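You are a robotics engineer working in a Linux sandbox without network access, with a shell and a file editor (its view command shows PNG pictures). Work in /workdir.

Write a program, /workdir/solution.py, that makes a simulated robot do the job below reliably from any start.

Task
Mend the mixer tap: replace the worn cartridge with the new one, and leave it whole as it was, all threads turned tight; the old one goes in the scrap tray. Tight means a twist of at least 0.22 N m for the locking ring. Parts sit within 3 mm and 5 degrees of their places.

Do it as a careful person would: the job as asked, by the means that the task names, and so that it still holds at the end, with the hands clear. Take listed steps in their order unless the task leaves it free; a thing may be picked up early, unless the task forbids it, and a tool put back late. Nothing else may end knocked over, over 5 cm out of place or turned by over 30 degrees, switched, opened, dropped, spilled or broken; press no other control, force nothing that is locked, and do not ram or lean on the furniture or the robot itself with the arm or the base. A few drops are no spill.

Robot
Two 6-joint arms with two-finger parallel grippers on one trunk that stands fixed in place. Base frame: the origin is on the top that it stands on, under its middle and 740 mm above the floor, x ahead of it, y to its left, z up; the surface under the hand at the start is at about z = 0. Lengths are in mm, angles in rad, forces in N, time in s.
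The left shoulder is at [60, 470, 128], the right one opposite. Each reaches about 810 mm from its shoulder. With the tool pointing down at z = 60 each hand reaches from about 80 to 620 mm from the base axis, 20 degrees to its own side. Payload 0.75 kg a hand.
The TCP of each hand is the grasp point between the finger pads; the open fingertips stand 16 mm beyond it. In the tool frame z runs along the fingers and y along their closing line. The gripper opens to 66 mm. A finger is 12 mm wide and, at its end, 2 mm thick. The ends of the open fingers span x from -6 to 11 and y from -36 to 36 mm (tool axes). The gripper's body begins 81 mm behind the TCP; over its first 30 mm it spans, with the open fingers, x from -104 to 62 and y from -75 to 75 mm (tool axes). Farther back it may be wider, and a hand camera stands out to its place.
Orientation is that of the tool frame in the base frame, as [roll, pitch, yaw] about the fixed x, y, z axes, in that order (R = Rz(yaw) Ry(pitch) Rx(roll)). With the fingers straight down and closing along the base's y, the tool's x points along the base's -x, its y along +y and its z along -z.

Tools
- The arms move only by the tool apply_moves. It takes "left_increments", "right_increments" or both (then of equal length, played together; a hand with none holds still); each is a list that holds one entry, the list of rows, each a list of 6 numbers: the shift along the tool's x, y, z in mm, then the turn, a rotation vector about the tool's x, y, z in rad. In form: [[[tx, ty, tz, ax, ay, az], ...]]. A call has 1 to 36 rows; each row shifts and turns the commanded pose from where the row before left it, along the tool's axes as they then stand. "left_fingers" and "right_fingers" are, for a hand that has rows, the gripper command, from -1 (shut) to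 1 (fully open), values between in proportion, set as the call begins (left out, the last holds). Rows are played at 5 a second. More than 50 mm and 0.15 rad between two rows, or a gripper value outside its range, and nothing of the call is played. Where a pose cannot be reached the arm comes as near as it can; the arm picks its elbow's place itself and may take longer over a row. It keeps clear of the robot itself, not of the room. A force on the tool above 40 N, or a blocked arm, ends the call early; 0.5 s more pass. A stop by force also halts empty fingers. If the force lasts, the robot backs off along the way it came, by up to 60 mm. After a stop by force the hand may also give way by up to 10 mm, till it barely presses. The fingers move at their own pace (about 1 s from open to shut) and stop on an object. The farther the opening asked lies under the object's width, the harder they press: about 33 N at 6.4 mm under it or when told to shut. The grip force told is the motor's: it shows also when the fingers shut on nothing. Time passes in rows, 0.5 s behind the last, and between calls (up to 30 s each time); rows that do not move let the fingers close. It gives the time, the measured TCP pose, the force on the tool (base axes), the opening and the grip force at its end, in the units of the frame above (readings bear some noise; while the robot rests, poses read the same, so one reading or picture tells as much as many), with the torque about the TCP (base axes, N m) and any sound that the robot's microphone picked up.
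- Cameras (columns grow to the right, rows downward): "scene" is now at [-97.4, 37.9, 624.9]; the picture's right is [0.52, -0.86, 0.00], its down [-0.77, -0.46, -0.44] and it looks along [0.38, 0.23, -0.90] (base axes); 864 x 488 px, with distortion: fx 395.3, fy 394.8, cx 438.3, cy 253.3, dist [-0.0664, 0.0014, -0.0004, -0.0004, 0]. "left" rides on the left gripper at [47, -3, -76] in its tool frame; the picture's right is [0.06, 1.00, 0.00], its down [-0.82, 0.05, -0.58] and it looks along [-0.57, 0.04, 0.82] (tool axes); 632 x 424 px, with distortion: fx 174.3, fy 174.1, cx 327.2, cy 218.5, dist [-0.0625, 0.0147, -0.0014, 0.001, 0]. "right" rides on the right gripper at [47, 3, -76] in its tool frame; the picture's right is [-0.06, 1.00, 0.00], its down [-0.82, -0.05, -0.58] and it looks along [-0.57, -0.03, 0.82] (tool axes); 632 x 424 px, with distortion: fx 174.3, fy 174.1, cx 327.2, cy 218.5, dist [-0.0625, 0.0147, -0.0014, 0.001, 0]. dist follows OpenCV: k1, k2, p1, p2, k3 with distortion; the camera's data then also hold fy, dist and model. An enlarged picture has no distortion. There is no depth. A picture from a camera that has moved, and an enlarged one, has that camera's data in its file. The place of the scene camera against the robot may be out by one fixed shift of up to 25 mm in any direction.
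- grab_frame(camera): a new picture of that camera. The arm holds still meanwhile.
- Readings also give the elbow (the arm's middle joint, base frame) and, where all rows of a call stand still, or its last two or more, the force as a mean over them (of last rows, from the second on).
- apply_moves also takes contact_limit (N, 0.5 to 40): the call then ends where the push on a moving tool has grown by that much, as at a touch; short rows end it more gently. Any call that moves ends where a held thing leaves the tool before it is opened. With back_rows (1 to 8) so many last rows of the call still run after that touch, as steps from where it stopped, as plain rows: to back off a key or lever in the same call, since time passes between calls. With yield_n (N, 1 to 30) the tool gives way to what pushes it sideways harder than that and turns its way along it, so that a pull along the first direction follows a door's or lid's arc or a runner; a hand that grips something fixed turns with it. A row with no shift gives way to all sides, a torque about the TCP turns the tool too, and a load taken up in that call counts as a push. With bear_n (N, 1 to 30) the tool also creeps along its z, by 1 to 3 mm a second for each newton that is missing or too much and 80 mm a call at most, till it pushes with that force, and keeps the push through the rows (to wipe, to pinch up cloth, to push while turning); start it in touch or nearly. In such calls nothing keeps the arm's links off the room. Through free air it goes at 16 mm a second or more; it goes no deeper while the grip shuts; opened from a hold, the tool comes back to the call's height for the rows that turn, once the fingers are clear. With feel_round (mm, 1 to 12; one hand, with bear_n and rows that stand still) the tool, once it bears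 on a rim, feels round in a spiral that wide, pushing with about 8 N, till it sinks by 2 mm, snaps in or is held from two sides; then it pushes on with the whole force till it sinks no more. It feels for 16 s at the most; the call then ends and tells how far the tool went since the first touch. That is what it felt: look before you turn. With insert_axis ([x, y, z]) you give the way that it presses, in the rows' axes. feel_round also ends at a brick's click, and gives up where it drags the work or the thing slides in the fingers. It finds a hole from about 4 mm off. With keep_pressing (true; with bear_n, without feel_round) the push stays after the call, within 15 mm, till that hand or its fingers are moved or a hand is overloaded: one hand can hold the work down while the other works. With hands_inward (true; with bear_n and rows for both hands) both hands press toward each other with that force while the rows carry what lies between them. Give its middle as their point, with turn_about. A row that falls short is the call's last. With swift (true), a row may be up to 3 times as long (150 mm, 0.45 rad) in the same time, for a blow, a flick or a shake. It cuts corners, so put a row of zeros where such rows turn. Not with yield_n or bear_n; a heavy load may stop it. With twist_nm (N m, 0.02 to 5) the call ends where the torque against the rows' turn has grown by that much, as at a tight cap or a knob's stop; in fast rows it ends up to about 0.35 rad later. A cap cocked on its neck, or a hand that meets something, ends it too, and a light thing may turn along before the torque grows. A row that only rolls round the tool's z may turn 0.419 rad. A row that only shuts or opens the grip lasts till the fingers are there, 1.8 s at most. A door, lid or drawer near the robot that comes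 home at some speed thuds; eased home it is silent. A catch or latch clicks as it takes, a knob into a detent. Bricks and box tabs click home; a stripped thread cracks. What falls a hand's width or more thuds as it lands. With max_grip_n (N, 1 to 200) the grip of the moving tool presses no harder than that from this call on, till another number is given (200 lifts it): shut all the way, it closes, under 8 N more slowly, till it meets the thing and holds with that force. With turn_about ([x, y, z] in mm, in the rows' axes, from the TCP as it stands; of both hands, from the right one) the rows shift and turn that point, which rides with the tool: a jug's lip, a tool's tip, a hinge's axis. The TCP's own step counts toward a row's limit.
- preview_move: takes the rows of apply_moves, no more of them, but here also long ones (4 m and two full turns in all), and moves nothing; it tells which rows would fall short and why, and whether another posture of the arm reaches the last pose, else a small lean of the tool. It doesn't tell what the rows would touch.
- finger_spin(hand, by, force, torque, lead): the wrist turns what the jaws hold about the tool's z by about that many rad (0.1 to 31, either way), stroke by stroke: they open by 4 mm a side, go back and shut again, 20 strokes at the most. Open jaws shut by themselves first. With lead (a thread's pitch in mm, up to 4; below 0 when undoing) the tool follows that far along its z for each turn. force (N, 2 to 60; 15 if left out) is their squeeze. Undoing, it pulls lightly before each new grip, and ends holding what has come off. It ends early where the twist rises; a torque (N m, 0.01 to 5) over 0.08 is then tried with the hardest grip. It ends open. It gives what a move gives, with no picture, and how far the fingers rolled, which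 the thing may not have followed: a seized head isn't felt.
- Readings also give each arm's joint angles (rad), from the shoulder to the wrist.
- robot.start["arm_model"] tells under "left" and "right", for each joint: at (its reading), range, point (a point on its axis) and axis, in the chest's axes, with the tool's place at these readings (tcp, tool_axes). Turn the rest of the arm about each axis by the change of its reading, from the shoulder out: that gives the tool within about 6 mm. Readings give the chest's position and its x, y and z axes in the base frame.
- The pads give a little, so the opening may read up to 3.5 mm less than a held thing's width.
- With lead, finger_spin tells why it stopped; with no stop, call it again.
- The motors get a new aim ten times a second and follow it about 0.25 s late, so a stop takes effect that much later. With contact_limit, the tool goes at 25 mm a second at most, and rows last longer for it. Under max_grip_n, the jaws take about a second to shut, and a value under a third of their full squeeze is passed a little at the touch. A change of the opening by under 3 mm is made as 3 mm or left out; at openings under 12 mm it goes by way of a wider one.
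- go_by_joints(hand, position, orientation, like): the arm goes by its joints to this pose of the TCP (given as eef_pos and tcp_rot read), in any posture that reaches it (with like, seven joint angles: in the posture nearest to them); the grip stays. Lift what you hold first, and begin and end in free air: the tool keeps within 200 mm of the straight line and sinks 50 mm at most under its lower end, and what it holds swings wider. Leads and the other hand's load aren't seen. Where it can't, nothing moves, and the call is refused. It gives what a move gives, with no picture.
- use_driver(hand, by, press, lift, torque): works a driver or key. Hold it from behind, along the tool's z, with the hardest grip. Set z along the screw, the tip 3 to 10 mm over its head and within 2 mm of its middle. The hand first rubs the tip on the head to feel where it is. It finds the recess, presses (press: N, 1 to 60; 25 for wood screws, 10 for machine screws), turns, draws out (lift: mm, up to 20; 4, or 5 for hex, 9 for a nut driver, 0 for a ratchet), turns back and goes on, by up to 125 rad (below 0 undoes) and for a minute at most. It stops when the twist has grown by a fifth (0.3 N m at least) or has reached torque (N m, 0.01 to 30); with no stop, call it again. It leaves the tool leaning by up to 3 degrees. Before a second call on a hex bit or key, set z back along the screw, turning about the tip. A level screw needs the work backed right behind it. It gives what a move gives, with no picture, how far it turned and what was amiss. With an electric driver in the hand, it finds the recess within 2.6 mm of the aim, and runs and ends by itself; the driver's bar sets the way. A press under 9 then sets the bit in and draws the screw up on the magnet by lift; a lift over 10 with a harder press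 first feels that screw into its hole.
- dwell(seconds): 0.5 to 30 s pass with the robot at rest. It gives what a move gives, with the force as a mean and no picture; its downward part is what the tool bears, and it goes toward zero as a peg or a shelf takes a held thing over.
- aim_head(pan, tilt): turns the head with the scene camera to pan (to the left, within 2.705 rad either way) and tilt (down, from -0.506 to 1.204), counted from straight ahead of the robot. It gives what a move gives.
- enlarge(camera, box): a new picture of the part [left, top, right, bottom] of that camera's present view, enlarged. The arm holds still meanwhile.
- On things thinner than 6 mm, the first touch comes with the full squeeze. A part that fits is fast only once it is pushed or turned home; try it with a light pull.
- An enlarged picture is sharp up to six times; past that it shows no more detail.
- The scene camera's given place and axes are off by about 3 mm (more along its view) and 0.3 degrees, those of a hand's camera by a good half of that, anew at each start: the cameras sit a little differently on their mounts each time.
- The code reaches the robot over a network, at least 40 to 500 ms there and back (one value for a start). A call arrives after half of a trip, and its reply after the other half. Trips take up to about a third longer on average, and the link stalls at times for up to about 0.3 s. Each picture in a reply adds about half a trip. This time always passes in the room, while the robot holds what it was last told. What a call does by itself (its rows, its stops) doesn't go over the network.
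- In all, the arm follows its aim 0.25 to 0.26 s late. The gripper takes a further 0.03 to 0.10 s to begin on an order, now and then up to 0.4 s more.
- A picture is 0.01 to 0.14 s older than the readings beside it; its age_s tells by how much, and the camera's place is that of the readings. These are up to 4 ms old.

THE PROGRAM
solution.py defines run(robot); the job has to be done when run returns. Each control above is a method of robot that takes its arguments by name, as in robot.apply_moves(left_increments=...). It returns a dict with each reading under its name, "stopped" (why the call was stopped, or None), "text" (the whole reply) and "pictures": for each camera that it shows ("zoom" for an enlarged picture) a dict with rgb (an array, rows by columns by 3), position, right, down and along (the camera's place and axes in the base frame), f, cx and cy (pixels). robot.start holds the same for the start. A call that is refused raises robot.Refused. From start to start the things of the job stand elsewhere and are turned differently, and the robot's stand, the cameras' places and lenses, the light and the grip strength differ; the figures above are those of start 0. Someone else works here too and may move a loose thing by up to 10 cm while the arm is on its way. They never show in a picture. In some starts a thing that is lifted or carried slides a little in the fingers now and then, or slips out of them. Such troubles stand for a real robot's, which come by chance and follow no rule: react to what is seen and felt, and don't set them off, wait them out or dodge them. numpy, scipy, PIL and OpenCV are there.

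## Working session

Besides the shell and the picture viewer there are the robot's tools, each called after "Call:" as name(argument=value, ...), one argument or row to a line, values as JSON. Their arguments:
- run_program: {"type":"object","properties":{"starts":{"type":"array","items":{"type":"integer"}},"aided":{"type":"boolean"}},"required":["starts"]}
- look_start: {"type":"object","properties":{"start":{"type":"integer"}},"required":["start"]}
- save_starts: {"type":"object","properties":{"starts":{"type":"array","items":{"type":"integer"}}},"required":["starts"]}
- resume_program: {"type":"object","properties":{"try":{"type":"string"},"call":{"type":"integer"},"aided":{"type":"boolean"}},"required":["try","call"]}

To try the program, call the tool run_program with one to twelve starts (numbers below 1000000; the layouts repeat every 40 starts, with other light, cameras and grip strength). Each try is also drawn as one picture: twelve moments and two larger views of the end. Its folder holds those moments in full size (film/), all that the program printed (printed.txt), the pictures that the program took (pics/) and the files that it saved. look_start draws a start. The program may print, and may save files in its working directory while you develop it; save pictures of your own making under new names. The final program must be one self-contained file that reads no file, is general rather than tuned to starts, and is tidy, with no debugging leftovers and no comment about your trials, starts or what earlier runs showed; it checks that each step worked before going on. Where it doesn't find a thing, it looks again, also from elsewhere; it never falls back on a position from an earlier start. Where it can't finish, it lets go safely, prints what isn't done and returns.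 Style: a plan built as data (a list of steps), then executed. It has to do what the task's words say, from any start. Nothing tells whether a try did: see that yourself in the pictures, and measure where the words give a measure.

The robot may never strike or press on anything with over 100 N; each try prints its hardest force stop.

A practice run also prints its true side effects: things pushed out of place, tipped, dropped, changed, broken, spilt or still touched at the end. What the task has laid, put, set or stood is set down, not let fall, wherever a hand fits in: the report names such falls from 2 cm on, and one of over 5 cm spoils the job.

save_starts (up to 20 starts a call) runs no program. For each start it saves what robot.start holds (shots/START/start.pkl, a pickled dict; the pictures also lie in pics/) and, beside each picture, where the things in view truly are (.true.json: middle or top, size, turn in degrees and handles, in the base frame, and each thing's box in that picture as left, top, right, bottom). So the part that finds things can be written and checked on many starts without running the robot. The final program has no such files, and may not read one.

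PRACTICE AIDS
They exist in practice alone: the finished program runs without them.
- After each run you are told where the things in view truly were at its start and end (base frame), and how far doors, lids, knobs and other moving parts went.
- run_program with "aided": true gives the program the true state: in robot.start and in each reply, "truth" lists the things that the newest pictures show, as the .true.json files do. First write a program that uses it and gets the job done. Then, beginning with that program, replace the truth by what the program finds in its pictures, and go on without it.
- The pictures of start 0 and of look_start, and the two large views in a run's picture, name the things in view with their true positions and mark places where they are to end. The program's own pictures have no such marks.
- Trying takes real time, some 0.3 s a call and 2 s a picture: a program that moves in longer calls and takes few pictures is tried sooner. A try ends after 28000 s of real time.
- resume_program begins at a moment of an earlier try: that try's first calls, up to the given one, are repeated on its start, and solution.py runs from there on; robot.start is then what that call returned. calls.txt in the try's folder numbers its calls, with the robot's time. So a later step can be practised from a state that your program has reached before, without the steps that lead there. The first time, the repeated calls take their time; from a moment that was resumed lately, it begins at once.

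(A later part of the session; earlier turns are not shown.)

```bash
cd /workdir && cat src/59_fallen* src/60_table*
```

```text
FALLEN_FIT = 0.34
MIDDLE = 18.0                       # about how high the middle of a fallen part lies


def is_perched(place):
    return place[2] > BLOCK_TOP + 60


class FallenMatch(Match):
    """Lays the outline of a part that may lie any way up over a picture. It lies on the floor under a place, give or take some slack."""

    def __init__(self, view, part, place, slack):
        super().__init__(view, part)
        self.place, self.slack = place, slack

    def _over_floor(self, poses):
        return self.part.lowest(poses, is_perched(self.place)) - self.place[2] + MIDDLE

    def _contour(self, pose):
        return (values[::3] for values in self._facing(pose, self.part.contour((inverse(pose) @ self.view.pose)[:3, 3])))

    def colouring(self, poses):
        """For each pose, the share of the least fitting of the part's cores that has its colour."""
        cells = {colour: np.clip(self.view.pixels(each_placed(poses, points)).astype(int), 0, self.view.size - 1)
                 for colour, points in self.part.cores.items()}
        return np.min([getattr(self.view.colours, colour)[at[..., 1], at[..., 0]].mean(1) for colour, at in cells.items()], axis=0)

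    def fits(self, pose, poses, step):
        points, tangents = self._contour(pose)
        steps = self._steps(0.5 * step / self.grain(pose))
        worth = self._worth(steps, each_placed(poses, points), tangents @ poses[:, :3, :3].swapaxes(1, 2))
        astray = np.maximum(np.abs(self._over_floor(poses)) - self.slack, 0)
        return worth.mean(1) + 0.2 * self.colouring(poses) - 0.05 * astray

    def resting(self):
        """The part in each of its attitudes, lying on the floor with its middle over the place."""
        poses = [frame(self.place - axes @ self.part.middle, axes) for axes in self.part.attitudes]
        return np.array([raised(pose, -self._over_floor(pose)) for pose in poses])

    def scan(self, poses, shifts):
        """For each of these poses, how well the contour fits at each of these shifts from it."""
        view = self.view
        xx, xy, yy = np.moveaxis(self._steps(1.2 / self.grain(frame(self.place))), -1, 0)
        steps = np.clip(view.pixels(self.place + shifts) - view.pixels(self.place), -400, 400).round().astype(int)
        margin = np.abs(steps).max()
        edges = np.pad(np.complex64((yy - xx - 2j * xy) / (xx + yy + 0.01)), margin)    # with twice their direction as phase
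        stride = [1, edges.shape[1]]
        for pose in poses:
            points, tangents = self._contour(pose)
            pixels = view.pixels(placed(pose, points))
            along = np.complex64(unit(view.pixels(placed(pose, points + 0.1 * tangents)) - pixels) @ [1, -1j])
            cells = (np.clip(pixels.round().astype(int), 0, view.size - 1) + margin) @ stride
            yield (edges.take(cells + (steps @ stride)[:, None]) @ along ** 2).real / len(points)


class Sighting:
    """What pictures from several sides show of a part that lies any way up near a place."""

    def __init__(self, part, place, slack):
        self.part, self.place, self.slack = part, place, slack
        self.views, self.score, self.pose = [], None, None

    def add(self, hand, reach):
        """Take a picture, in which the part's middle lies within reach of the place."""
        self.views.append(hand.look(around(self.place, reach + 30 + self.part.middle[0])))

    def _guesses(self, matches, reach):
        """For each attitude, its best pose in each picture near the place that suits them all, and a score for it."""
        poses, axis, play = matches[0].resting(), span(reach, 2), self.slack + 3
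        shifts = lattice(axis, axis, [0])
        for pose, *worths in zip(poses, *(match.scan(poses, shifts) for match in matches)):
            window = np.ones((2 * (play // 2) + 1,) * 2)
            agreed = shifts[sum(cv2.dilate(worth.reshape(len(axis), -1), window) for worth in worths).argmax()]
            near = np.abs(shifts - agreed).max(1) <= play
            best = [np.where(near, worth, -1).argmax() for worth in worths]
            starts = [frame(shifts[k]) @ pose for k in best]
            yield starts, sum(worth[k] + 0.3 * match.colouring(start[None])[0] for match, worth, k, start in zip(matches, worths, best, starts))

    def _fit(self, matches, starts):
        """How well all the pictures agree on a guess, and the pose; its place is that in the last picture."""
        for _ in range(2):          # the second time, all start from the pose that most of them found
            worths, poses = zip(*(match.improved(start, 0.04) for match, start in zip(matches, starts)))
            middles = each_placed(np.array(poses), np.array([self.part.middle]))[:, 0]
            axes = Rotation.from_matrix(np.array(poses)[:, :3, :3]).mean().as_matrix()
            usual = np.median(middles, axis=0)
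            starts = [pose if length(middle - usual) < 7 else frame(usual - axes @ self.part.middle, axes) for pose, middle in zip(poses, middles)]
        scatter, height = length(middles - middles.mean(0)).max(), middles[-1, 2] - self.place[2]
        doubt = 0.02 * max(scatter - 4, 0) + 0.003 * height + 0.005 * self.slack
        return np.mean(worths) - doubt, frame(middles[-1] - axes @ self.part.middle, axes)

    def settle(self, reach):
        """Find the pose within reach of the place that fits all the pictures best. False if none fits well."""
        matches = [FallenMatch(view, self.part, self.place, self.slack) for view in self.views]
        starts, scores = map(np.array, zip(*self._guesses(matches, reach)))
        fits = []
        while len(fits) < 5 and scores.max() > -np.inf:
            fits.append(self._fit(matches, starts[scores.argmax()]))
            scores[self.part.alike(self.part.attitudes, self.part.attitudes[scores.argmax()])] = -np.inf
        self.score, self.pose = max(fits, key=lambda fit: fit[0])
        return self.score > FALLEN_FIT and (self.pose[2, 2] < 0.9 or any(self.part.tinted(view, self.pose) for view in self.views))

# ---------------------------------------------------------------- keeping clear

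TAP_BALLS = np.vstack([balls([0, 0, 60], [0, 0, 165], 26), balls([0, 0, 75], [192, 0, 124], 12),
                       balls([192, 0, 124], [192, 0, 102], 11)]
                      + [balls([-65, y, 20], [65, y, 20], 26) for y in range(-55, 56, 22)])
POST_BALLS = np.vstack([balls([0, 0, 0], [0, 0, 35], 45), balls([0, 0, 40], [-160, 0, 560], 30)])
TRAY = np.array([70.0, 50.0])       # half sizes
TRAY_FLOOR, TRAY_RIM = 4.0, 24.0
RIM_BALLS = np.vstack([balls([*TRAY * [x, y], 15], [*TRAY * [-y, x], 15], 6) for x, y in product((1, -1), (1, -1))])


def clearance(tool, opening, obstacles):
    """The least gap between the obstacles and the hand, on its way along its axis to this pose."""
    x, y, z = placed(inverse(tool), obstacles[:, :3]).T
    back = np.clip(FINGERTIP - z, 0, 97)
    fingers = [np.maximum(-2 - 0.17 * back - x, x - 9 - 0.21 * back), np.abs(y) - opening / 2 - 3 - 0.41 * back, z - FINGERTIP]
    body = [np.maximum(-104 - x, x - 62), np.abs(y) - 75, z + 81]
    camera = [np.abs(x - 47) - 20, np.abs(y) - 22, z + 58]
    boxes = np.array([fingers, body, camera]).transpose(0, 2, 1)
    return (length(np.maximum(boxes, 0)) + np.minimum(boxes.max(2), 0) - obstacles[:, 3]).min()


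def hand_height(tool):
    """How high the lowest point of the open hand is."""
    return placed(tool, np.vstack([lattice([-2, 9], [-36, 36], [FINGERTIP]), lattice([-108, 66], [-79, 79], [-78])]))[:, 2].min()


def rod_clearance(middle, direction, radius, obstacles):
    """The least gap between the obstacles and a thing that is drawn away in this direction."""
    offsets = obstacles[:, :3] - middle
    return (length(offsets - np.maximum(offsets @ direction, 0)[:, None] * direction) - obstacles[:, 3] - radius).min()


class Table:
    """Where the table top is bare, and how high the unknown things on it may stand."""

    def __init__(self, views, tap, hands):
        self.plan, self.bare, self.first = Plan([250, 0], 650, 5, 0), 0, views
        self.update(views)
        low = cv2.dilate(self._seen(views, "red", "blue"), np.ones((7, 7)))
        near_tap = np.all(np.abs(placed(inverse(tap), self.plan.points)[..., :2]) < BLOCK + 30, axis=2)
        regions = cv2.connectedComponents(low | (self.bare > 0) | near_tap)[1]
        unknown = (regions != regions[near_tap][0]).astype(np.uint8)
        unknown = cv2.morphologyEx(unknown, cv2.MORPH_CLOSE, cv2.getStructuringElement(cv2.MORPH_ELLIPSE, (17, 17)))
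        self.open = cv2.dilate(unknown, np.ones((3, 3))) == 0
        height = np.minimum(2.75 * cv2.distanceTransform(unknown, cv2.DIST_L2, 5) * self.plan.cell, 270)
        slopes = (height > 40) & (cv2.erode(height, np.ones((5, 5))) < 270)
        tops = np.dstack([self.plan.points[..., :2], height, np.full(height.shape, 4.0)])
        self.fixed = np.vstack([tops[::2, ::2][slopes[::2, ::2]], POST_BALLS, balls_at(tap, TAP_BALLS)])
        arms = np.min([hand.distance(self.plan.points) for hand in hands], axis=0) < 190
        self.from_tall = cv2.distanceTransform(((height < 200) | arms).astype(np.uint8), cv2.DIST_L2, 5) * self.plan.cell

    def _seen(self, views, *colours):
        """Where one of the pictures shows one of these colours."""
        maps = [self.plan.map(view, getattr(view.colours, colour)) for view, colour in product(views, colours)]
        return (np.max(maps, axis=0) > 0.5).astype(np.uint8)

    def update(self, views):
        """Take in new pictures. Where an arm hides the table, what was seen before holds."""
        arm = cv2.dilate(cv2.erode(self._seen(views, "dark", "grey"), np.ones((13, 13))), np.ones((25, 25)))
        bare = self._seen(views, "bare") | arm & (self.bare > 0)
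        self.bare = cv2.distanceTransform(cv2.morphologyEx(bare, cv2.MORPH_CLOSE, np.ones((5, 5))), cv2.DIST_L2, 5) * self.plan.cell

    def newcomers(self, views):
        """The places at which new pictures show something small that the first ones did not."""
        changed = False
        for view, first in zip(views, self.first):
            now, before = (np.dstack([each.read(image, self.plan.points) for image in each.colours.tones]) for each in (view, first))
            open_to_view = self.open & (view.read(view.covered | view.colours.red, self.plan.points) == 0)
            changed |= (length(now - before) > 0.3) & (length(now) > 0.3) & open_to_view
        for patch in blobs(cv2.morphologyEx(changed.astype(np.uint8), cv2.MORPH_OPEN, np.ones((3, 3))), 12):
            places = self.plan.points[0, 0] + self.plan.cell * np.pad(patch, [(0, 0), (0, 1)])
            while 12 <= len(places) < 600:
                distances = length(places - places[:, None])
                densest = np.exp(-(distances / 25) ** 2).sum(1).argmax()
                yield places[densest]
                places = places[distances[densest] > 55]

    def room(self, places):
        """How far these places are from the nearest spot that is not bare table."""
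        return self.plan.read(self.bare, places)

    def hurdle(self, places):
        """How much higher than usual the hand has to pass these places."""
        return np.clip(2.4 * (168 - self.plan.read(self.from_tall, places)), 0, 105)


def find_tray(view, near, reach):
    """The pose of the red tray within reach of a pose, or None. The picture may show only a part of it."""
    red = (view.colours.redness > 0.27) & (view.colours.yellowness < 0.12) & (view.covered == 0)
    for blob in blobs(red, 150)[:4]:
        plan = Plan(np.median(view.on_level(blob[::7], TRAY_RIM), axis=0), 170, 3, TRAY_RIM)
        votes = plan.map(view, (1.0 - view.covered) * (2.0 * red - 1))
        pose, _ = plan.best_rectangle(votes, -0.6 * votes, TRAY, 15, np.radians(np.arange(0, 180, 5)))
        inside = votes[np.all(np.abs(placed(inverse(pose), plan.points)[..., :2]) < TRAY, axis=2)]
        if np.sum(inside > 0) > 0.8 * max(np.sum(inside != 0), 0.3 * len(inside)) and length((pose - near)[:2, 3]) < reach:
            return at_height(pose, TRAY_FLOOR)
    return None
```

```bash
cd /workdir && sed -n 1,360p src/70_job.py
```

```text
# ---------------------------------------------------------------- the job

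TILTS = [0.0, 0.17, -0.17, 0.34, -0.34, 0.5, -0.5]
PITCH = 2.0 / (2 * np.pi)           # of the ring's thread, per rad
THREAD = 6.0                        # the ring's way from the start of the thread to its seat
STROKE = 2.7                        # the last joint turns this far to either side on the ring
TIGHT = 0.48                        # N m as read: 0.22, the wrist's own friction and a margin


def best_first(options):
    """The things in pairs of a score and a thing, from the highest score down."""
    return [thing for _, thing in sorted(options, key=lambda option: -option[0])]


class Job:
    def __init__(self, robot):
        self.head = Head(robot)
        self.hands = [Hand(robot, side) for side in ("left", "right")]
        self.hands[0].other, self.hands[1].other = self.hands[::-1]
        self.hand = None            # the one that works at the tap
        self.tap = self.table = self.tray = None
        self.places = {}            # where the parts that are off the tap were last seen
        self.fallen = set()         # those of them that may not stand on their feet

    def seat(self, part):
        return raised(self.tap, part.seat)

    def lose(self, part, pose):
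        """Note that a part has fallen from about this pose."""
        self.places[part] = upright([*pose[:2, 3], 0])
        self.fallen.add(part)

    # -- looking

    def spot(self, eye, part, near, reach):
        """The pose of a part that stands within reach of a place, as one camera sees it from where it is; or None."""
        rise, lean = (9, 0.01) if eye is self.hand else (24, 0.05)
        whole = eye.look() if reach > 150 else eye.look(part.bounds(near, reach))
        for guess in Match(whole, part).candidates(near, reach, 3):
            pose = Match(eye.look(part.bounds(guess, 25)), part).standing(guess, 8, rise, lean)
            if pose is not None:
                return pose
        return None

    def over(self, hand, place, wrists, back=0):
        """Poses that the hand can go to, with its last joint at these angles, to look down on a place from about that far back."""
        for wrist in wrists:
            options = []
            for distance, berth in product((back, 0), (165, 210)):
                toward = placed(upright(place, hand.yaw_for(place, wrist)), [distance, 0, 0])[:2] - hand.chain.shoulder
                near = hand.chain.shoulder + unit(toward) * np.clip(length(toward), 250, 520)
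                near = POST + unit(near - POST) * max(length(near - POST), berth)
                if hand.distance(near) < 560:
                    height = max(TRAVEL + self.table.hurdle(near), place[2] + 62)
                    options.append(pointing_down([*near, height], hand.yaw_for(near, wrist)))
            options.sort(key=lambda tool: tool[2, 3] > TRAVEL + 40)
            yield from islice((tool for tool in options if clearance(tool, 66, self.table.fixed) > 10 and hand.way_to(tool)), 1)

    def lookouts(self, hand, part):
        """Poses of the hand from which a part may be seen, each with a place and a reach to search."""
        if part in self.places:
            near = self.places[part]
            for grip in islice(self.grips(hand, part, near), 1):
                yield backed(grip, TRAVEL - 20 - grip[2, 3]), near, 125
        seen = self.spot(self.head, part, self.tap, 450)
        places = [pose[:3, 3] for pose in (seen, self.places.get(part)) if pose is not None]
        for place in places + [self.tap[:3, 3], *around(self.tap[:3, 3], 200)[::2]]:
            for tool in self.over(hand, place, (np.pi - 0.3, 1, -1)):
                yield tool, upright([*place[:2], 0]), 220

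    def search(self, hand, part):
        for tool, near, reach in self.lookouts(hand, part):
            hand.travel(tool, TRAVEL)
            pose = self.spot(hand, part, near, reach)
            if pose is not None:
                self.places[part] = pose if hand is self.hand or near[2, 3] > 20 else hand.level_by(pose)
                return
        self.fallen.add(part)
        raise Trouble("the %s is not to be found" % part.name)

    def see_on_tap(self, part, wrist=None):
        """The pose of a part on the tap in the frame of its seat, or None. With a wrist angle, the hand goes there first."""
        hand, seat = self.hand, self.seat(part)
        for change in (0, 1.0):
            if wrist is not None or change:
                wrist = hand.angles[5] if wrist is None else wrist
                tool = part.grip_at(seat, self.yaw_on_tap(wrist - change * np.sign(wrist + 0.01)))
                hand.travel(part.above(tool, 12), TRAVEL if length((hand.tool - seat)[:2, 3]) > 15 else 0)
            pose = Match(hand.look(part.bounds(raised(seat, 8), 18)), part).standing(raised(seat, 9), 3, 15)
            if pose is not None:
                return inverse(seat) @ pose
        return None

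    def is_on_tap(self, part):
        """Whether a part is on the tap. If it left the fingers there, this is looked at."""
        if part not in self.places:
            return True
        if self.hand.part is part or length((self.places[part] - self.tap)[:2, 3]) > 40:
            return False
        self.use(self.hand)
        self.hand.fingers(part.opening)
        self.hand.travel(pointing_down([*self.tap[:2, 3], TRAVEL + 5], self.hand.yaw_for(self.tap[:2, 3], 0)), TRAVEL)
        if self.see_on_tap(part) is None:
            return False
        del self.places[part]
        self.fallen.discard(part)
        return True

    def is_seated(self, part, play):
        """Whether a part is seen on the tap, the right way round and no more than play over its seat."""
        seen = self.see_on_tap(part, None if length((self.hand.tool - self.tap)[:2, 3]) < 15 else 0)
        if seen is None:
            self.lose(part, self.tap)
            return False
        return seen[2, 3] < play and (part is not LEVER or abs(yaw_of(seen)) < 0.065)

    def check_hold(self, hand):
        """Measure how the part lies in the fingers now. False if that cannot be seen."""
        part = hand.part
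        for margin in (12, 30):
            pose = Match(hand.look(part.bounds(hand.tool @ hand.held, margin)), part).in_fingers(hand.tool, hand.held)
            if pose is not None:
                hand.held = inverse(hand.tool) @ pose
                return True
            hand.feel_hold()
        return False

    def see_tray(self, views):
        for view in views:
            tray = find_tray(view, self.tap, 600) if self.tray is None else find_tray(view, self.tray, 160)
            if tray is not None:
                self.tray = tray
                return True
        return False

    def see_tray_under(self, hand):
        view = hand.look()
        if hand.part is not None:
            view.cover(balls_at(hand.tool @ hand.held, hand.part.balls))
        return self.see_tray([view])

    # -- choosing

    def obstacles(self, but):
        loose = [balls_at(pose, part.balls) for part, pose in self.places.items() if part is not but]
        return np.vstack([self.table.fixed, *loose])

    def grips(self, hand, part, pose):
        """The tool poses in which the hand can take a part from where it stands, the best first."""
        obstacles, found = self.obstacles(part), []
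        obstacles = obstacles[(length(obstacles[:, :2] - pose[:2, 3]) < 260) & (obstacles[:, 2] > pose[2, 3] - 15)]
        obstacles = np.vstack([obstacles, [0, 0, -1e3, 0]])
        for tilt in TILTS:
            for yaw in part.grip_yaws:
                grip = part.grip_at(pose, yaw, tilt)
                gap = min(clearance(grip, part.opening, obstacles), 22,
                          10 + rod_clearance(placed(pose, [0, 0, 2 * part.radius]), -grip[:3, 2], part.radius, obstacles))
                wrist = wrapped(yaw_of(grip) - hand.yaw_for(grip[:2, 3], 0))
                if gap > 0 and abs(wrist) < 2.95:
                    found.append((gap - part.tilt_cost * abs(tilt) - abs(wrist) - 6 * part.blindness(yaw), grip))
        return (grip for grip in best_first(found) if hand.gets_to(grip))

    def can_take(self, hand, part):
        self.use(hand)
        return next(self.grips(hand, part, self.places[part]), None) is not None

    def parking(self, part, hands):
        """Free places on the table that these hands reach, the best first."""
        self.table.update(self.head.survey())
        obstacles, nearest = (self.obstacles(None), 300) if part in self.fallen else (self.obstacles(part), 220)
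        places = self.table.plan.points[::4, ::4].reshape(-1, 3)
        room = np.minimum(self.table.room(places), cKDTree(obstacles[:, :2]).query(places[:, :2])[0] - 25)
        score = np.minimum(room, 95) - 0.1 * length(places - self.tap[:3, 3]) - 0.3 * np.maximum(200 - length(places[:, :2] - POST), 0)
        score -= 0.5 * self.table.hurdle(places) + 0.2 * self.table.hurdle((places + self.tap[:3, 3]) / 2)
        for distance in (hand.distance(places) for hand in hands):
            score -= 0.2 * np.maximum(distance - 430, 0) + np.maximum(nearest - distance, 0)
            score -= 1e3 * ((distance < 220) | (distance > 565) | (room < 45))
        return [places[k] for k in np.argsort(-score)[:60] if score[k] > -500]

    def tray_places(self):
        """Places on the tray's floor, from its middle outward."""
        return placed(self.tray, sorted(([x, y, 0] for x in span(30, 15) for y in span(12, 12)), key=length))

    def in_tray(self, place, margin):
        return self.tray is not None and bool(np.all(np.abs(placed(inverse(self.tray), place)[:2]) < TRAY - margin))

    def is_scrapped(self, pose):
        return self.in_tray(placed(pose, WORN.middle), 15)

    def stance(self, hand, part, held, places):
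        """The best pose for putting down a part, held like this, at the first of these places that has room for it."""
        obstacles, landing = self.obstacles(part), part.landing(held)
        nearest, lean = cKDTree(obstacles[:, :2]), lean_of(landing)
        for least, place in product((12, 3), places):
            found = []
            for wrist in np.arange(-2.4, 2.5, 0.4):
                pose = upright(place, hand.yaw_for(place, wrist) - yaw_of(landing @ inverse(held))) @ landing
                tool, own = pose @ inverse(held), balls_at(pose, part.balls)
                gap = min(clearance(tool, part.opening, obstacles), rod_clearance(place, [0, 0, 1], part.radius, obstacles) + 4, 40)
                if place[2] == 0:
                    gap = min(gap, (self.table.room(own) - own[:, 3]).min(), (nearest.query(own[:, :2])[0] - own[:, 3] - 25).min())
                if gap > least:
                    handy = pose[:2, 2] @ unit(hand.chain.shoulder - place[:2])     # lying with its top toward the arm
                    found.append((gap + 20 * handy - 2 * abs(wrist - hand.angles[5]) - abs(wrist), pose))
            lying = lean > 1 and least > 3      # it has to be taken up again, in a better grip
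            for pose in best_first(found)[:3 if lying else None]:
                if hand.gets_to(pose @ inverse(held)) and (not lying or self.fallen_grip(self.hand, part, pose, lean - 0.5) is not None):
                    return pose
        return None

    def yaw_on_tap(self, wrist):
        """The tool's yaw against the tap when the last joint stands at wrist."""
        return self.hand.yaw_for(self.tap[:2, 3], wrist) - yaw_of(self.tap)

    # -- handling

    def use(self, hand):
        """Get a hand ready for work: empty, with its camera measured and the other hand out of its way."""
        hand.other.withdraw()
        if hand.part is not None:
            self.put_aside(hand, [hand])
        if not hand.measured:
            Calibration(hand).add_fingers(hand.look())

    def grasp(self, hand, part, pose, grip):
        """From just above a part at a pose, go down to a grip and shut the fingers."""
        hand.settle(part.above(grip, 8), 0.8)
        if hand.lower(grip, 4, slanting=True):
            if hand.tool[2, 3] > grip[2, 3] + 5:
                raise Trouble("the fingers met something at the %s" % part.name)
            grip = at_height(grip, hand.tool[2, 3] + 2)
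        for _ in range(4):
            hand.settle(grip, 0.8, 1.3)
            excess = hand.fingers(0) - part.width
            if abs(excess) < 2.5:
                hand.held = inverse(hand.tool) @ pose
                return
            if hand.width < 4:
                break
            hand.fingers(part.opening)
            grip = backed(grip, 2 * np.sign(excess))        # the parts are wider toward the foot
        raise Trouble("the fingers missed the %s" % part.name)

    def let_go(self, hand, part):
        hand.fingers(max(part.opening, hand.width + 20))
        hand.part = None
        hand.move(part.above(hand.tool, 12), 6)

    def carry(self, hand, pose):
        """Take the carried part to a pose, and see there how it lies in the fingers."""
        hand.travel(pose @ inverse(hand.held), TRAVEL + max(0, hand.held[2, 3] - 62))
        return self.check_hold(hand)

    def set_down(self, hand, pose):
        """Stand the carried part, which hangs over a pose, there."""
        part, doubt = hand.part, 24 if hand.part in self.fallen else 10
        hand.move(raised(pose, doubt + 2) @ inverse(hand.held), 6)
        hand.settle(raised(pose, doubt) @ inverse(hand.held), 1.5, 3)
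        if not hand.lower(raised(pose, -doubt - 2) @ inverse(hand.held), 2) or (hand.tool @ hand.held)[2, 3] > pose[2, 3] + doubt - 2:
            raise Trouble("the %s did not come down on its foot" % part.name)
        hand.press(0)
        self.places[part] = upright([*(hand.tool @ hand.held)[:2, 3], pose[2, 3]], yaw_of(hand.tool @ hand.held))
        self.let_go(hand, part)

    def put_aside(self, hand, hands):
        pose = self.stance(hand, hand.part, hand.held, self.parking(hand.part, hands))
        if pose is None:
            raise Trouble("there is no room for the %s" % hand.part.name)
        self.carry(hand, raised(pose, 30))
        self.set_down(hand, pose)

    def pick(self, hand, part):
        """Find a part and lift it. False if it has to be looked for again or stands out of this hand's reach."""
        self.use(hand)
        hand.fingers(part.opening)
        self.search(hand, part)
        pose = self.places[part]
        grip = next(self.grips(hand, part, pose), None)
        if grip is None:
            return False
        high = backed(grip, TRAVEL - 20 - grip[2, 3])
        hand.travel(high, 0 if length((high - hand.tool)[:2, 3]) < 20 else TRAVEL)
        hand.move(part.above(grip, 16))
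        seen = Match(hand.look(part.bounds(pose, 18)), part).standing(pose, 9, 6, 0.01 if hand is self.hand else 0.03)
        if seen is None:
            hand.move(high)
            return False
        self.places[part] = seen
        turn = wrapped(yaw_of(seen) - yaw_of(pose)) if part is LEVER else 0
        self.grasp(hand, part, seen, upright(seen[:3, 3], turn) @ frame(-pose[:3, 3]) @ grip)
        hand.part = part
        hand.move(backed(hand.tool, 8), 3)
        hand.move(backed(hand.tool, 30 if abs(grip[2, 2]) > 0.995 else 110))
        self.check_hold(hand)
        return True

    def fetch(self, hand, part):
        """Get a part into this hand from wherever it is, by way of the other hand if need be."""
        other = hand.other
        for _ in range(8):
            if hand.part is part:
                return
            if other.part is part:
                self.put_aside(other, self.hands)
            elif self.is_on_tap(part):
                self.take_off(part)
            elif part in self.fallen:
                self.stand_up(part)
            elif not self.can_take(hand, part) and self.can_take(other, part):
                self.pick(other, part)
            else:
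                self.pick(hand, part)
        raise Trouble("the %s cannot be picked up" % part.name)

    def grip_on_tap(self, part, wrist):
        """Take hold of a part on the tap, with the last joint as near to wrist as may be. Gives its height over its seat."""
        hand = self.hand
        self.use(hand)
        hand.fingers(part.opening)

        def wrist_for(yaw):
            """The wrist angle that suits the part when it is turned by yaw."""
            return wrist if part is RING else wrist + wrapped(yaw - self.yaw_on_tap(wrist), np.pi)

        seen = self.see_on_tap(part, wrist_for(0))
        if seen is None:
            raise Trouble("the %s is not to be seen on the tap" % part.name)
        pose = self.seat(part) @ upright([0, 0, seen[2, 3]], yaw_of(seen))
        grip = part.grip_at(at_height(self.tap, pose[2, 3]), self.yaw_on_tap(wrist_for(yaw_of(seen))))
        if length(difference(part.above(grip, 12), hand.tool)[3:]) > 0.1:
            hand.travel(part.above(grip, 12), 0)
        self.grasp(hand, part, pose, grip)
        return seen[2, 3]

    def take_new_hold(self, wrist, rise):
        """Open, swing the last joint round and take hold of the ring, which stands that far over its seat, again."""
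        hand, pose = self.hand, raised(self.seat(RING), rise)
        hand.press(0)
        hand.fingers(RING.opening)
        hand.roll(hand.angles[5] - wrist, pace=0.41)
        hand.settle(RING.grip_at(pose, self.yaw_on_tap(wrist)), 1.0, 2.0)
        if abs(hand.fingers(0) - RING.width) > 3:
            raise Trouble("the fingers missed the locking ring")
        hand.held = inverse(hand.tool) @ pose

    def pull_loose(self, part):
        hand = self.hand
        self.grip_on_tap(part, 0)
        level = hand.tool[2, 3]
        for force in np.arange(1, 30, 1.5):
            hand.press(-force)
            if hand.tool[2, 3] > level + 2.5:
                return
        raise Trouble("the %s does not come off" % part.name)

    def unscrew(self):
        hand = self.hand
        rise = self.grip_on_tap(RING, -STROKE)
        for _ in range(8):
            start = hand.angles[5]
```

```bash
cd /workdir && sed -n 360,700p src/70_job.py; cat src/80_plan.py
```

```text
            start = hand.angles[5]
            for _ in range(3):
                turn = min(STROKE - hand.angles[5], 2 * STROKE / 3)
                hand.roll(-turn, 0, -PITCH * turn)
            rise = min(rise + PITCH * (hand.angles[5] - start), THREAD)
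            if rise > THREAD - 0.6:
                level = hand.tool[2, 3]
                hand.move(raised(hand.tool, 8), 3)
                if hand.tool[2, 3] > level + 4.5:
                    return
            self.take_new_hold(-STROKE, rise)
        raise Trouble("the locking ring does not come off")

    def take_off(self, part):
        """Loosen a part and lift it clear of the tap."""
        hand = self.hand
        if part is RING:
            self.unscrew()
        else:
            self.pull_loose(part)
        hand.part, self.places[part] = part, self.tap
        clear = upright([*self.tap[:2, 3], part.seat + part.clear], yaw_of(hand.tool @ hand.held))
        if not any(hand.move(clear @ inverse(hand.held), 3) for _ in range(3)):
            raise Trouble("the %s is stuck on the tap" % part.name)
        self.check_hold(hand)

    def bring_over(self, part, gap):
        """Fetch a part and hold it exactly that far above its seat. Gives the tool's pose for the seated part."""
        hand = self.hand
        self.fetch(hand, part)
        if part is RING:
            yaws = [self.yaw_on_tap(STROKE) - yaw_of(inverse(hand.held))] if hand.held[2, 2] < -0.992 else []
        else:
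            yaws = [0] if part is LEVER else [0, np.pi]
        seats = [self.seat(part) @ upright([0, 0, 0], yaw) for yaw in yaws]
        seats = [seat for seat in seats if all(hand.reaches(raised(seat, z) @ inverse(hand.held)) for z in (0, gap / 2))]
        if not seats:
            raise Trouble("the %s cannot be brought to its seat in this grip" % part.name)
        seat = min(seats, key=lambda seat: abs(hand.true.solve(seat @ inverse(hand.held))[5]))
        if not self.carry(hand, raised(seat, gap + 6)):
            raise Trouble("it cannot be seen how the %s lies in the fingers" % part.name)
        hand.settle(raised(seat, gap) @ inverse(hand.held), 0.4)
        return seat @ inverse(hand.held)

    def push(self, most):
        """Push harder and harder. True as soon as the part is heard to snap in."""
        hand, snapped = self.hand, False
        for force in np.arange(3, most + 1, 2):
            hand.press(force)
            snapped = "snap" in hand.heard
            if snapped:
                break
        hand.press(0)
        return snapped

    def leave_on_tap(self, part, play):
        self.places.pop(part, None)
        self.let_go(self.hand, part)
        if not self.is_seated(part, play):
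            raise Trouble("the %s does not sit right" % part.name)

    def tighten(self, rise):
        """Turn the ring, which stands that far over its seat, down till the twist is there."""
        hand, turned = self.hand, 0.0
        for _ in range(150):
            if -hand.twist > TIGHT:
                return hand.press(0)
            left = rise / PITCH - turned
            if hand.angles[5] < 0.1 - STROKE or length((hand.tool - self.tap)[:2, 3]) > 3.5:
                self.take_new_hold(STROKE, max(left, 0) * PITCH)
            before = hand.angles[5]
            if -hand.twist < 0.2:
                turn = min(np.clip(left - 1.8, 0.15, 0.9), before + STROKE, 0.04 + max(turned, 0))
                hand.roll(turn, 3, PITCH * turn, twist_nm=0.6)
            else:
                hand.roll(0.02)
            turned += before - hand.angles[5]
        raise Trouble("the locking ring does not get tight")

    def free_hands(self):
        """After trouble: put down what is carried, open the fingers and lift the hands."""
        for hand in self.hands:
            if hand.part is not None and not hand.holds():
                if hand.width > 4:
                    hand.lower(at_height(hand.tool, 30), 3)
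                self.lose(hand.part, hand.tool)
                hand.part = None
            if hand.part is not None:
                hand.move(backed(hand.tool, np.clip(TRAVEL - 15 - hand.tool[2, 3], 0, 60)), 4)
                self.put_aside(hand, [hand])
            if hand.tool[2, 3] < TRAVEL - 5:
                hand.press(0)
                hand.fingers(min(hand.width + 20, 66))
                hand.move(backed(hand.tool, TRAVEL - hand.tool[2, 3]), 8)

    # -- fallen parts

    def likely_places(self, part):
        """Where the middle of a fallen part may lie: on the tap, where the table has changed, where the head does not see."""
        fall = self.places.get(part, self.tap)[:3, 3] * [1, 1, 0]
        if length(fall - self.tap[:3, 3]) < 70:
            yield placed(self.seat(part), [0, 0, 15 + MIDDLE])
        self.finish()
        views = self.head.survey()
        self.see_tray(views)
        known = [(other, self.seat(other)) for other in (LEVER, RING)] + [item for item in self.places.items() if item[0] is not part]
        for view, (other, pose) in product(views, known):
            view.cover(balls_at(pose, other.balls))
        eye, patches = views[0].pose[:3, 3], sorted(self.table.newcomers(views), key=lambda patch: length(patch - fall))[:7]
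        for patch in patches + [eye + (fall - eye) * eye[2] / (eye[2] - height) for height in (20, 130)]:
            for floor, side in ((0, 1), (BLOCK_TOP, -1)):
                place = np.r_[(patch + (eye - patch) * (floor + MIDDLE) / eye[2])[:2], floor + MIDDLE]
                if side * (np.abs(placed(inverse(self.tap), place)[:2]) - BLOCK).max() > -12:
                    yield place

    def see_fallen(self, hand, part, place):
        """The sighting of a part that lies near a place, or None."""
        self.use(hand)
        hand.fingers(66)
        sighting = Sighting(part, place, 15 if is_perched(place) else 3 if hand is self.hand else 8)
        for tool in self.over(hand, place, (-2.1, 0, 2.1), 10 if is_perched(place) else 70):
            hand.travel(tool, TRAVEL)
            sighting.add(hand, 45)
        return sighting if len(sighting.views) > 1 and sighting.settle(45) else None

    def sightings(self, part):
        """Sightings of a fallen part, each with the hand that made it. The second hand comes if the first one cannot take it."""
        for place in self.likely_places(part):
            for hand in (hand for hand in (self.hand, self.hand.other) if hand.distance(place) < 590):
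                sighting = self.see_fallen(hand, part, place)
                if sighting is None:
                    break
                yield hand, sighting

    def fallen_grip(self, hand, part, pose, most_lean=4.0):
        """The best pose in which the hand can take a fallen part, so that it is put down with little lean; or None."""
        floor, middle, found = part.lowest(pose), placed(pose, part.middle), []
        obstacles = self.obstacles(part) if self.tray is None else np.vstack([self.obstacles(part), balls_at(self.tray, RIM_BALLS)])
        gaps = length(obstacles[:, :3] - middle) - obstacles[:, 3]
        obstacles = obstacles[(gaps > 25 * is_perched(middle)) & (gaps < 300) & (obstacles[:, 2] > floor - 15)]
        obstacles = np.vstack([obstacles, balls_at(pose, part.spurs), [0, 0, -1e3, 0]])
        for waist, yaw, swing in product(part.waists, span(np.pi, 0.175), span(3.15, 0.1)):
            tool = backed(pointing_down([0, 0, waist], yaw) @ frame([0, 0, 0], rotation([0, swing, 0])), 6)
            grip = pose @ tool
            slant = np.pi - lean_of(grip)
            if slant > (0.87 if hand is self.hand else 0.35) or hand_height(grip) < floor + 1:
                continue
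            landing = part.landing(inverse(tool))
            gap = min(clearance(grip, 66, obstacles), hand_height(grip) - floor, hand_height(landing @ tool), 5)
            lean, cramped = lean_of(landing), max(260 - hand.distance(backed(grip, 150)[:3, 3]), 0)
            if gap > 0.5 and lean < most_lean:
                awkward = 2 * slant + 6 * abs(grip[2, 1]) + 0.3 * cramped + 0.1 * (placed(landing, part.middle)[2] + (waist > 40) * waist)
                found.append((gap - 12 * lean - awkward, grip))
        for grip in best_first(found):
            start = backed(grip, 55)
            if all(clearance(raised(start, z), 66, obstacles) > 5 for z in range(0, 200, 40)):
                if hand.reaches(grip, 0.08) and hand.gets_to(grip) and hand.way_to(start):
                    return grip
        return None

    def close_in(self, hand, sighting):
        """Go to a fallen part and look again. Gives the grip for it; None if it is out of reach or not there after all."""
        part = sighting.part
        for _ in range(3):
            pose = sighting.pose
            grip = self.fallen_grip(hand, part, pose)
            if grip is None:
                break
            hand.travel(backed(grip, 55), TRAVEL)
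            sighting.place = np.r_[placed(pose, part.middle)[:2], sighting.place[2]]
            sighting.add(hand, 20)
            if not sighting.settle(20):
                break
            if part.alike(sighting.pose[:3, :3], pose[:3, :3]):
                return frame(placed(sighting.pose, [0, 0, part.waists[0]]) - placed(pose, [0, 0, part.waists[0]])) @ grip
        return None

    def turn_over(self, hand, sighting):
        """Take a fallen part and put it down on its foot, or else on its side in a better place. False if it is out of reach."""
        part, grip = sighting.part, self.close_in(hand, sighting)
        if grip is None:
            return False
        hand.move(backed(grip, 45))
        hand.settle(backed(grip, 40), 1.0)
        if not hand.lower(grip, 3, slanting=True):
            hand.settle(grip, 1.0)
        hand.press(0)
        hand.part, hand.held = part, inverse(hand.tool) @ sighting.pose
        hand.feel_hold()
        if is_perched(sighting.place):
            hand.move(raised(hand.tool, 40), 3)
        else:
            hand.move(raised(hand.tool, 10), 3)
            hand.move(backed(hand.tool, 50))
        self.put_aside(hand, [self.hand, hand])
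        return True

    def stand_up(self, part):
        """Find a fallen part and handle it till it is seen to stand on its foot. The worn cartridge may also lie in the tray."""
        for _ in range(5):
            for hand, sighting in self.sightings(part):
                pose = sighting.pose
                if pose[2, 2] > 0.97 and not is_perched(sighting.place):
                    self.places[part] = upright([*pose[:2, 3], sighting.place[2] - MIDDLE], yaw_of(pose))
                    return self.fallen.remove(part)
                if part is WORN and self.is_scrapped(pose):
                    self.places[part] = pose
                    return self.fallen.remove(part)
                if self.turn_over(hand, sighting):
                    break
            else:
                raise Trouble("the %s has fallen where it cannot be seen or reached" % part.name)
        raise Trouble("the %s does not stay on its foot" % part.name)

    # -- the steps of the plan

    def find_tap(self):
        views = self.head.survey()
        self.tap, score = max(map(find_block, views), key=lambda sighting: sighting[1])
        if score < 0.85:
            raise Trouble("the tap is not in sight")
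        hub = placed(self.tap, [0, 0, HUB_TOP])
        close = self.head.look(around(hub, 70))
        mark = find_mark(close, hub, 70)
        if mark is not None:
            self.tap = at_height(mark_pose(close, mark, HUB_TOP), 0)
        able = [hand for hand in self.hands if hand.distance(hub) <= max(REACH + 20, hand.other.distance(hub))]
        goal = self.tray if self.see_tray(views) else self.tap
        self.hand = min(able, key=lambda hand: hand.distance(goal[:3, 3]))

    def calibrate(self):
        self.finish()
        hand, calibration, overviews = self.hand, Calibration(self.hand), self.head.survey()
        calibration.origin = self.tap
        for wrist, aside, height in [(0, 0, 255), (-2.1, 20, 236), (0, 20, 236), (2.1, 20, 236),
                                     (1, 0, 250), (-1, 10, 250), (2.8, 0, 240)]:
            middle = calibration.tap[:3, 3]
            yaw = hand.yaw_for(middle, wrist)
            hand.travel(pointing_down(middle + rotation([0, 0, yaw]) @ [-aside / 2, aside, height], yaw), height)
            if not calibration.fingers:
                calibration.add_fingers(hand.look())
            calibration.add_tap(hand.look(np.vstack([around(middle + [0, 0, BLOCK_TOP], 105), around(middle + [0, 0, HUB_TOP], 30)])))
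            if calibration.agreeing() >= 4:
                break
        else:
            raise Trouble("the pictures of the tap do not agree")
        if hand.distance(calibration.tap[:3, 3]) > max(REACH, hand.other.distance(calibration.tap[:3, 3])):
            self.hand = hand.other
            raise Trouble("the tap is too far for the %s arm" % hand.side)
        self.head.shift = calibration.tap[:3, 3] - self.tap[:3, 3]
        for view in overviews:
            view.pose = frame(self.head.shift) @ view.pose
        self.tap = calibration.tap
        self.table = Table(overviews, self.tap, self.hands)
        hand.hurdle = hand.other.hurdle = self.table.hurdle

    def find_new(self):
        pose = self.spot(self.hand, NEW, self.tap, 260)
        if pose is None:
            self.search(self.hand, NEW)
        else:
            self.places[NEW] = pose

    def remove(self, part):
        if self.is_on_tap(part):
            self.take_off(part)
        elif part in self.fallen:
            self.stand_up(part)
        if self.hand.part is part:
            self.put_aside(self.hand, [self.hand])

    def scrap_worn(self):
        if self.tray is None and not self.see_tray(self.head.survey()):
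            raise Trouble("the scrap tray is not in sight")
        for _ in range(5):
            if WORN in self.fallen and not self.is_on_tap(WORN):
                self.stand_up(WORN)
                if self.is_scrapped(self.places[WORN]):
                    return
            plain = inverse(WORN.grip_at(np.eye(4), 0))
            able = [hand for hand in (self.hand, self.hand.other) if self.stance(hand, WORN, plain, self.tray_places()) is not None]
            if not able:
                raise Trouble("the scrap tray cannot be reached")
            hand = able[0]
            self.fetch(hand, WORN)
            pose = self.stance(hand, WORN, hand.held, self.tray_places())
            if pose is None:
                raise Trouble("the scrap tray cannot be reached in this grip")
            self.carry(hand, raised(pose, 45))
            if not self.see_tray_under(hand):
                hand.move(at_height(hand.tool, TRAVEL - 10))
                if not self.see_tray_under(hand):
                    self.see_tray(self.head.survey())
            elif self.in_tray(pose[:3, 3], 32):
                self.set_down(hand, pose)
                self.see_tray_under(hand)
                if self.is_scrapped(self.places[WORN]):
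                    return
        raise Trouble("the worn cartridge is not in the scrap tray")

    def fit_new(self):
        hand = self.hand
        if self.is_on_tap(NEW) and self.is_seated(NEW, 4.5):
            return
        tool = self.bring_over(NEW, 38)
        hand.lower(raised(tool, 1), 2, 10)
        self.push(7)
        if hand.tool[2, 3] > tool[2, 3] + 5.5:
            raise Trouble("the new cartridge does not go in")
        self.leave_on_tap(NEW, 4.5)

    def fit_ring(self):
        hand = self.hand
        if self.is_on_tap(RING) and self.is_seated(RING, 1.5):
            rise = self.grip_on_tap(RING, STROKE)
        else:
            tool, rise = self.bring_over(RING, 55), THREAD
            hand.lower(tool, 2.5, 6)
            if hand.tool[2, 3] > tool[2, 3] + THREAD + 4:
                raise Trouble("the locking ring does not go over the cartridge")
            hand.part = None
            del self.places[RING]
        self.tighten(rise)
        self.leave_on_tap(RING, 1.5)

    def fit_lever(self):
        tool = self.bring_over(LEVER, 30)
        self.hand.lower(raised(tool, 2), 2.5, 10)
        if not self.push(33):
            raise Trouble("the lever does not snap on")
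        self.leave_on_tap(LEVER, 2)

    def finish(self):
        for hand in self.hands:
            hand.withdraw()


PLAN = [
    ("find the tap", Job.find_tap),
    ("measure the arm against the tap", Job.calibrate),
    ("find the new cartridge", Job.find_new),
    ("pull the lever off and put it aside", Job.remove, LEVER),
    ("unscrew the locking ring and put it aside", Job.remove, RING),
    ("pull the worn cartridge out and put it in the scrap tray", Job.scrap_worn),
    ("put the new cartridge in", Job.fit_new),
    ("screw the locking ring tight", Job.fit_ring),
    ("push the lever on", Job.fit_lever),
    ("take the hands away", Job.finish),
]
ATTEMPTS = 4


def attempt(robot, action, *arguments):
    """Do an action. False, with the reason printed, if it ran into trouble."""
    try:
        action(*arguments)
        return True
    except (Trouble, robot.Refused, ValueError) as trouble:
        print("Trouble: %s." % trouble)
        return False


def run(robot):
    job = Job(robot)
    for number, (_, step, *arguments) in enumerate(PLAN):
        for _ in range(ATTEMPTS):
            if attempt(robot, step, job, *arguments):
                break
            attempt(robot, job.free_hands)
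        else:
            attempt(robot, job.free_hands)
            attempt(robot, job.finish)
            print("Not done: %s." % "; ".join(name for name, *_ in PLAN[number:]))
            return
    print("The tap is mended.")
```

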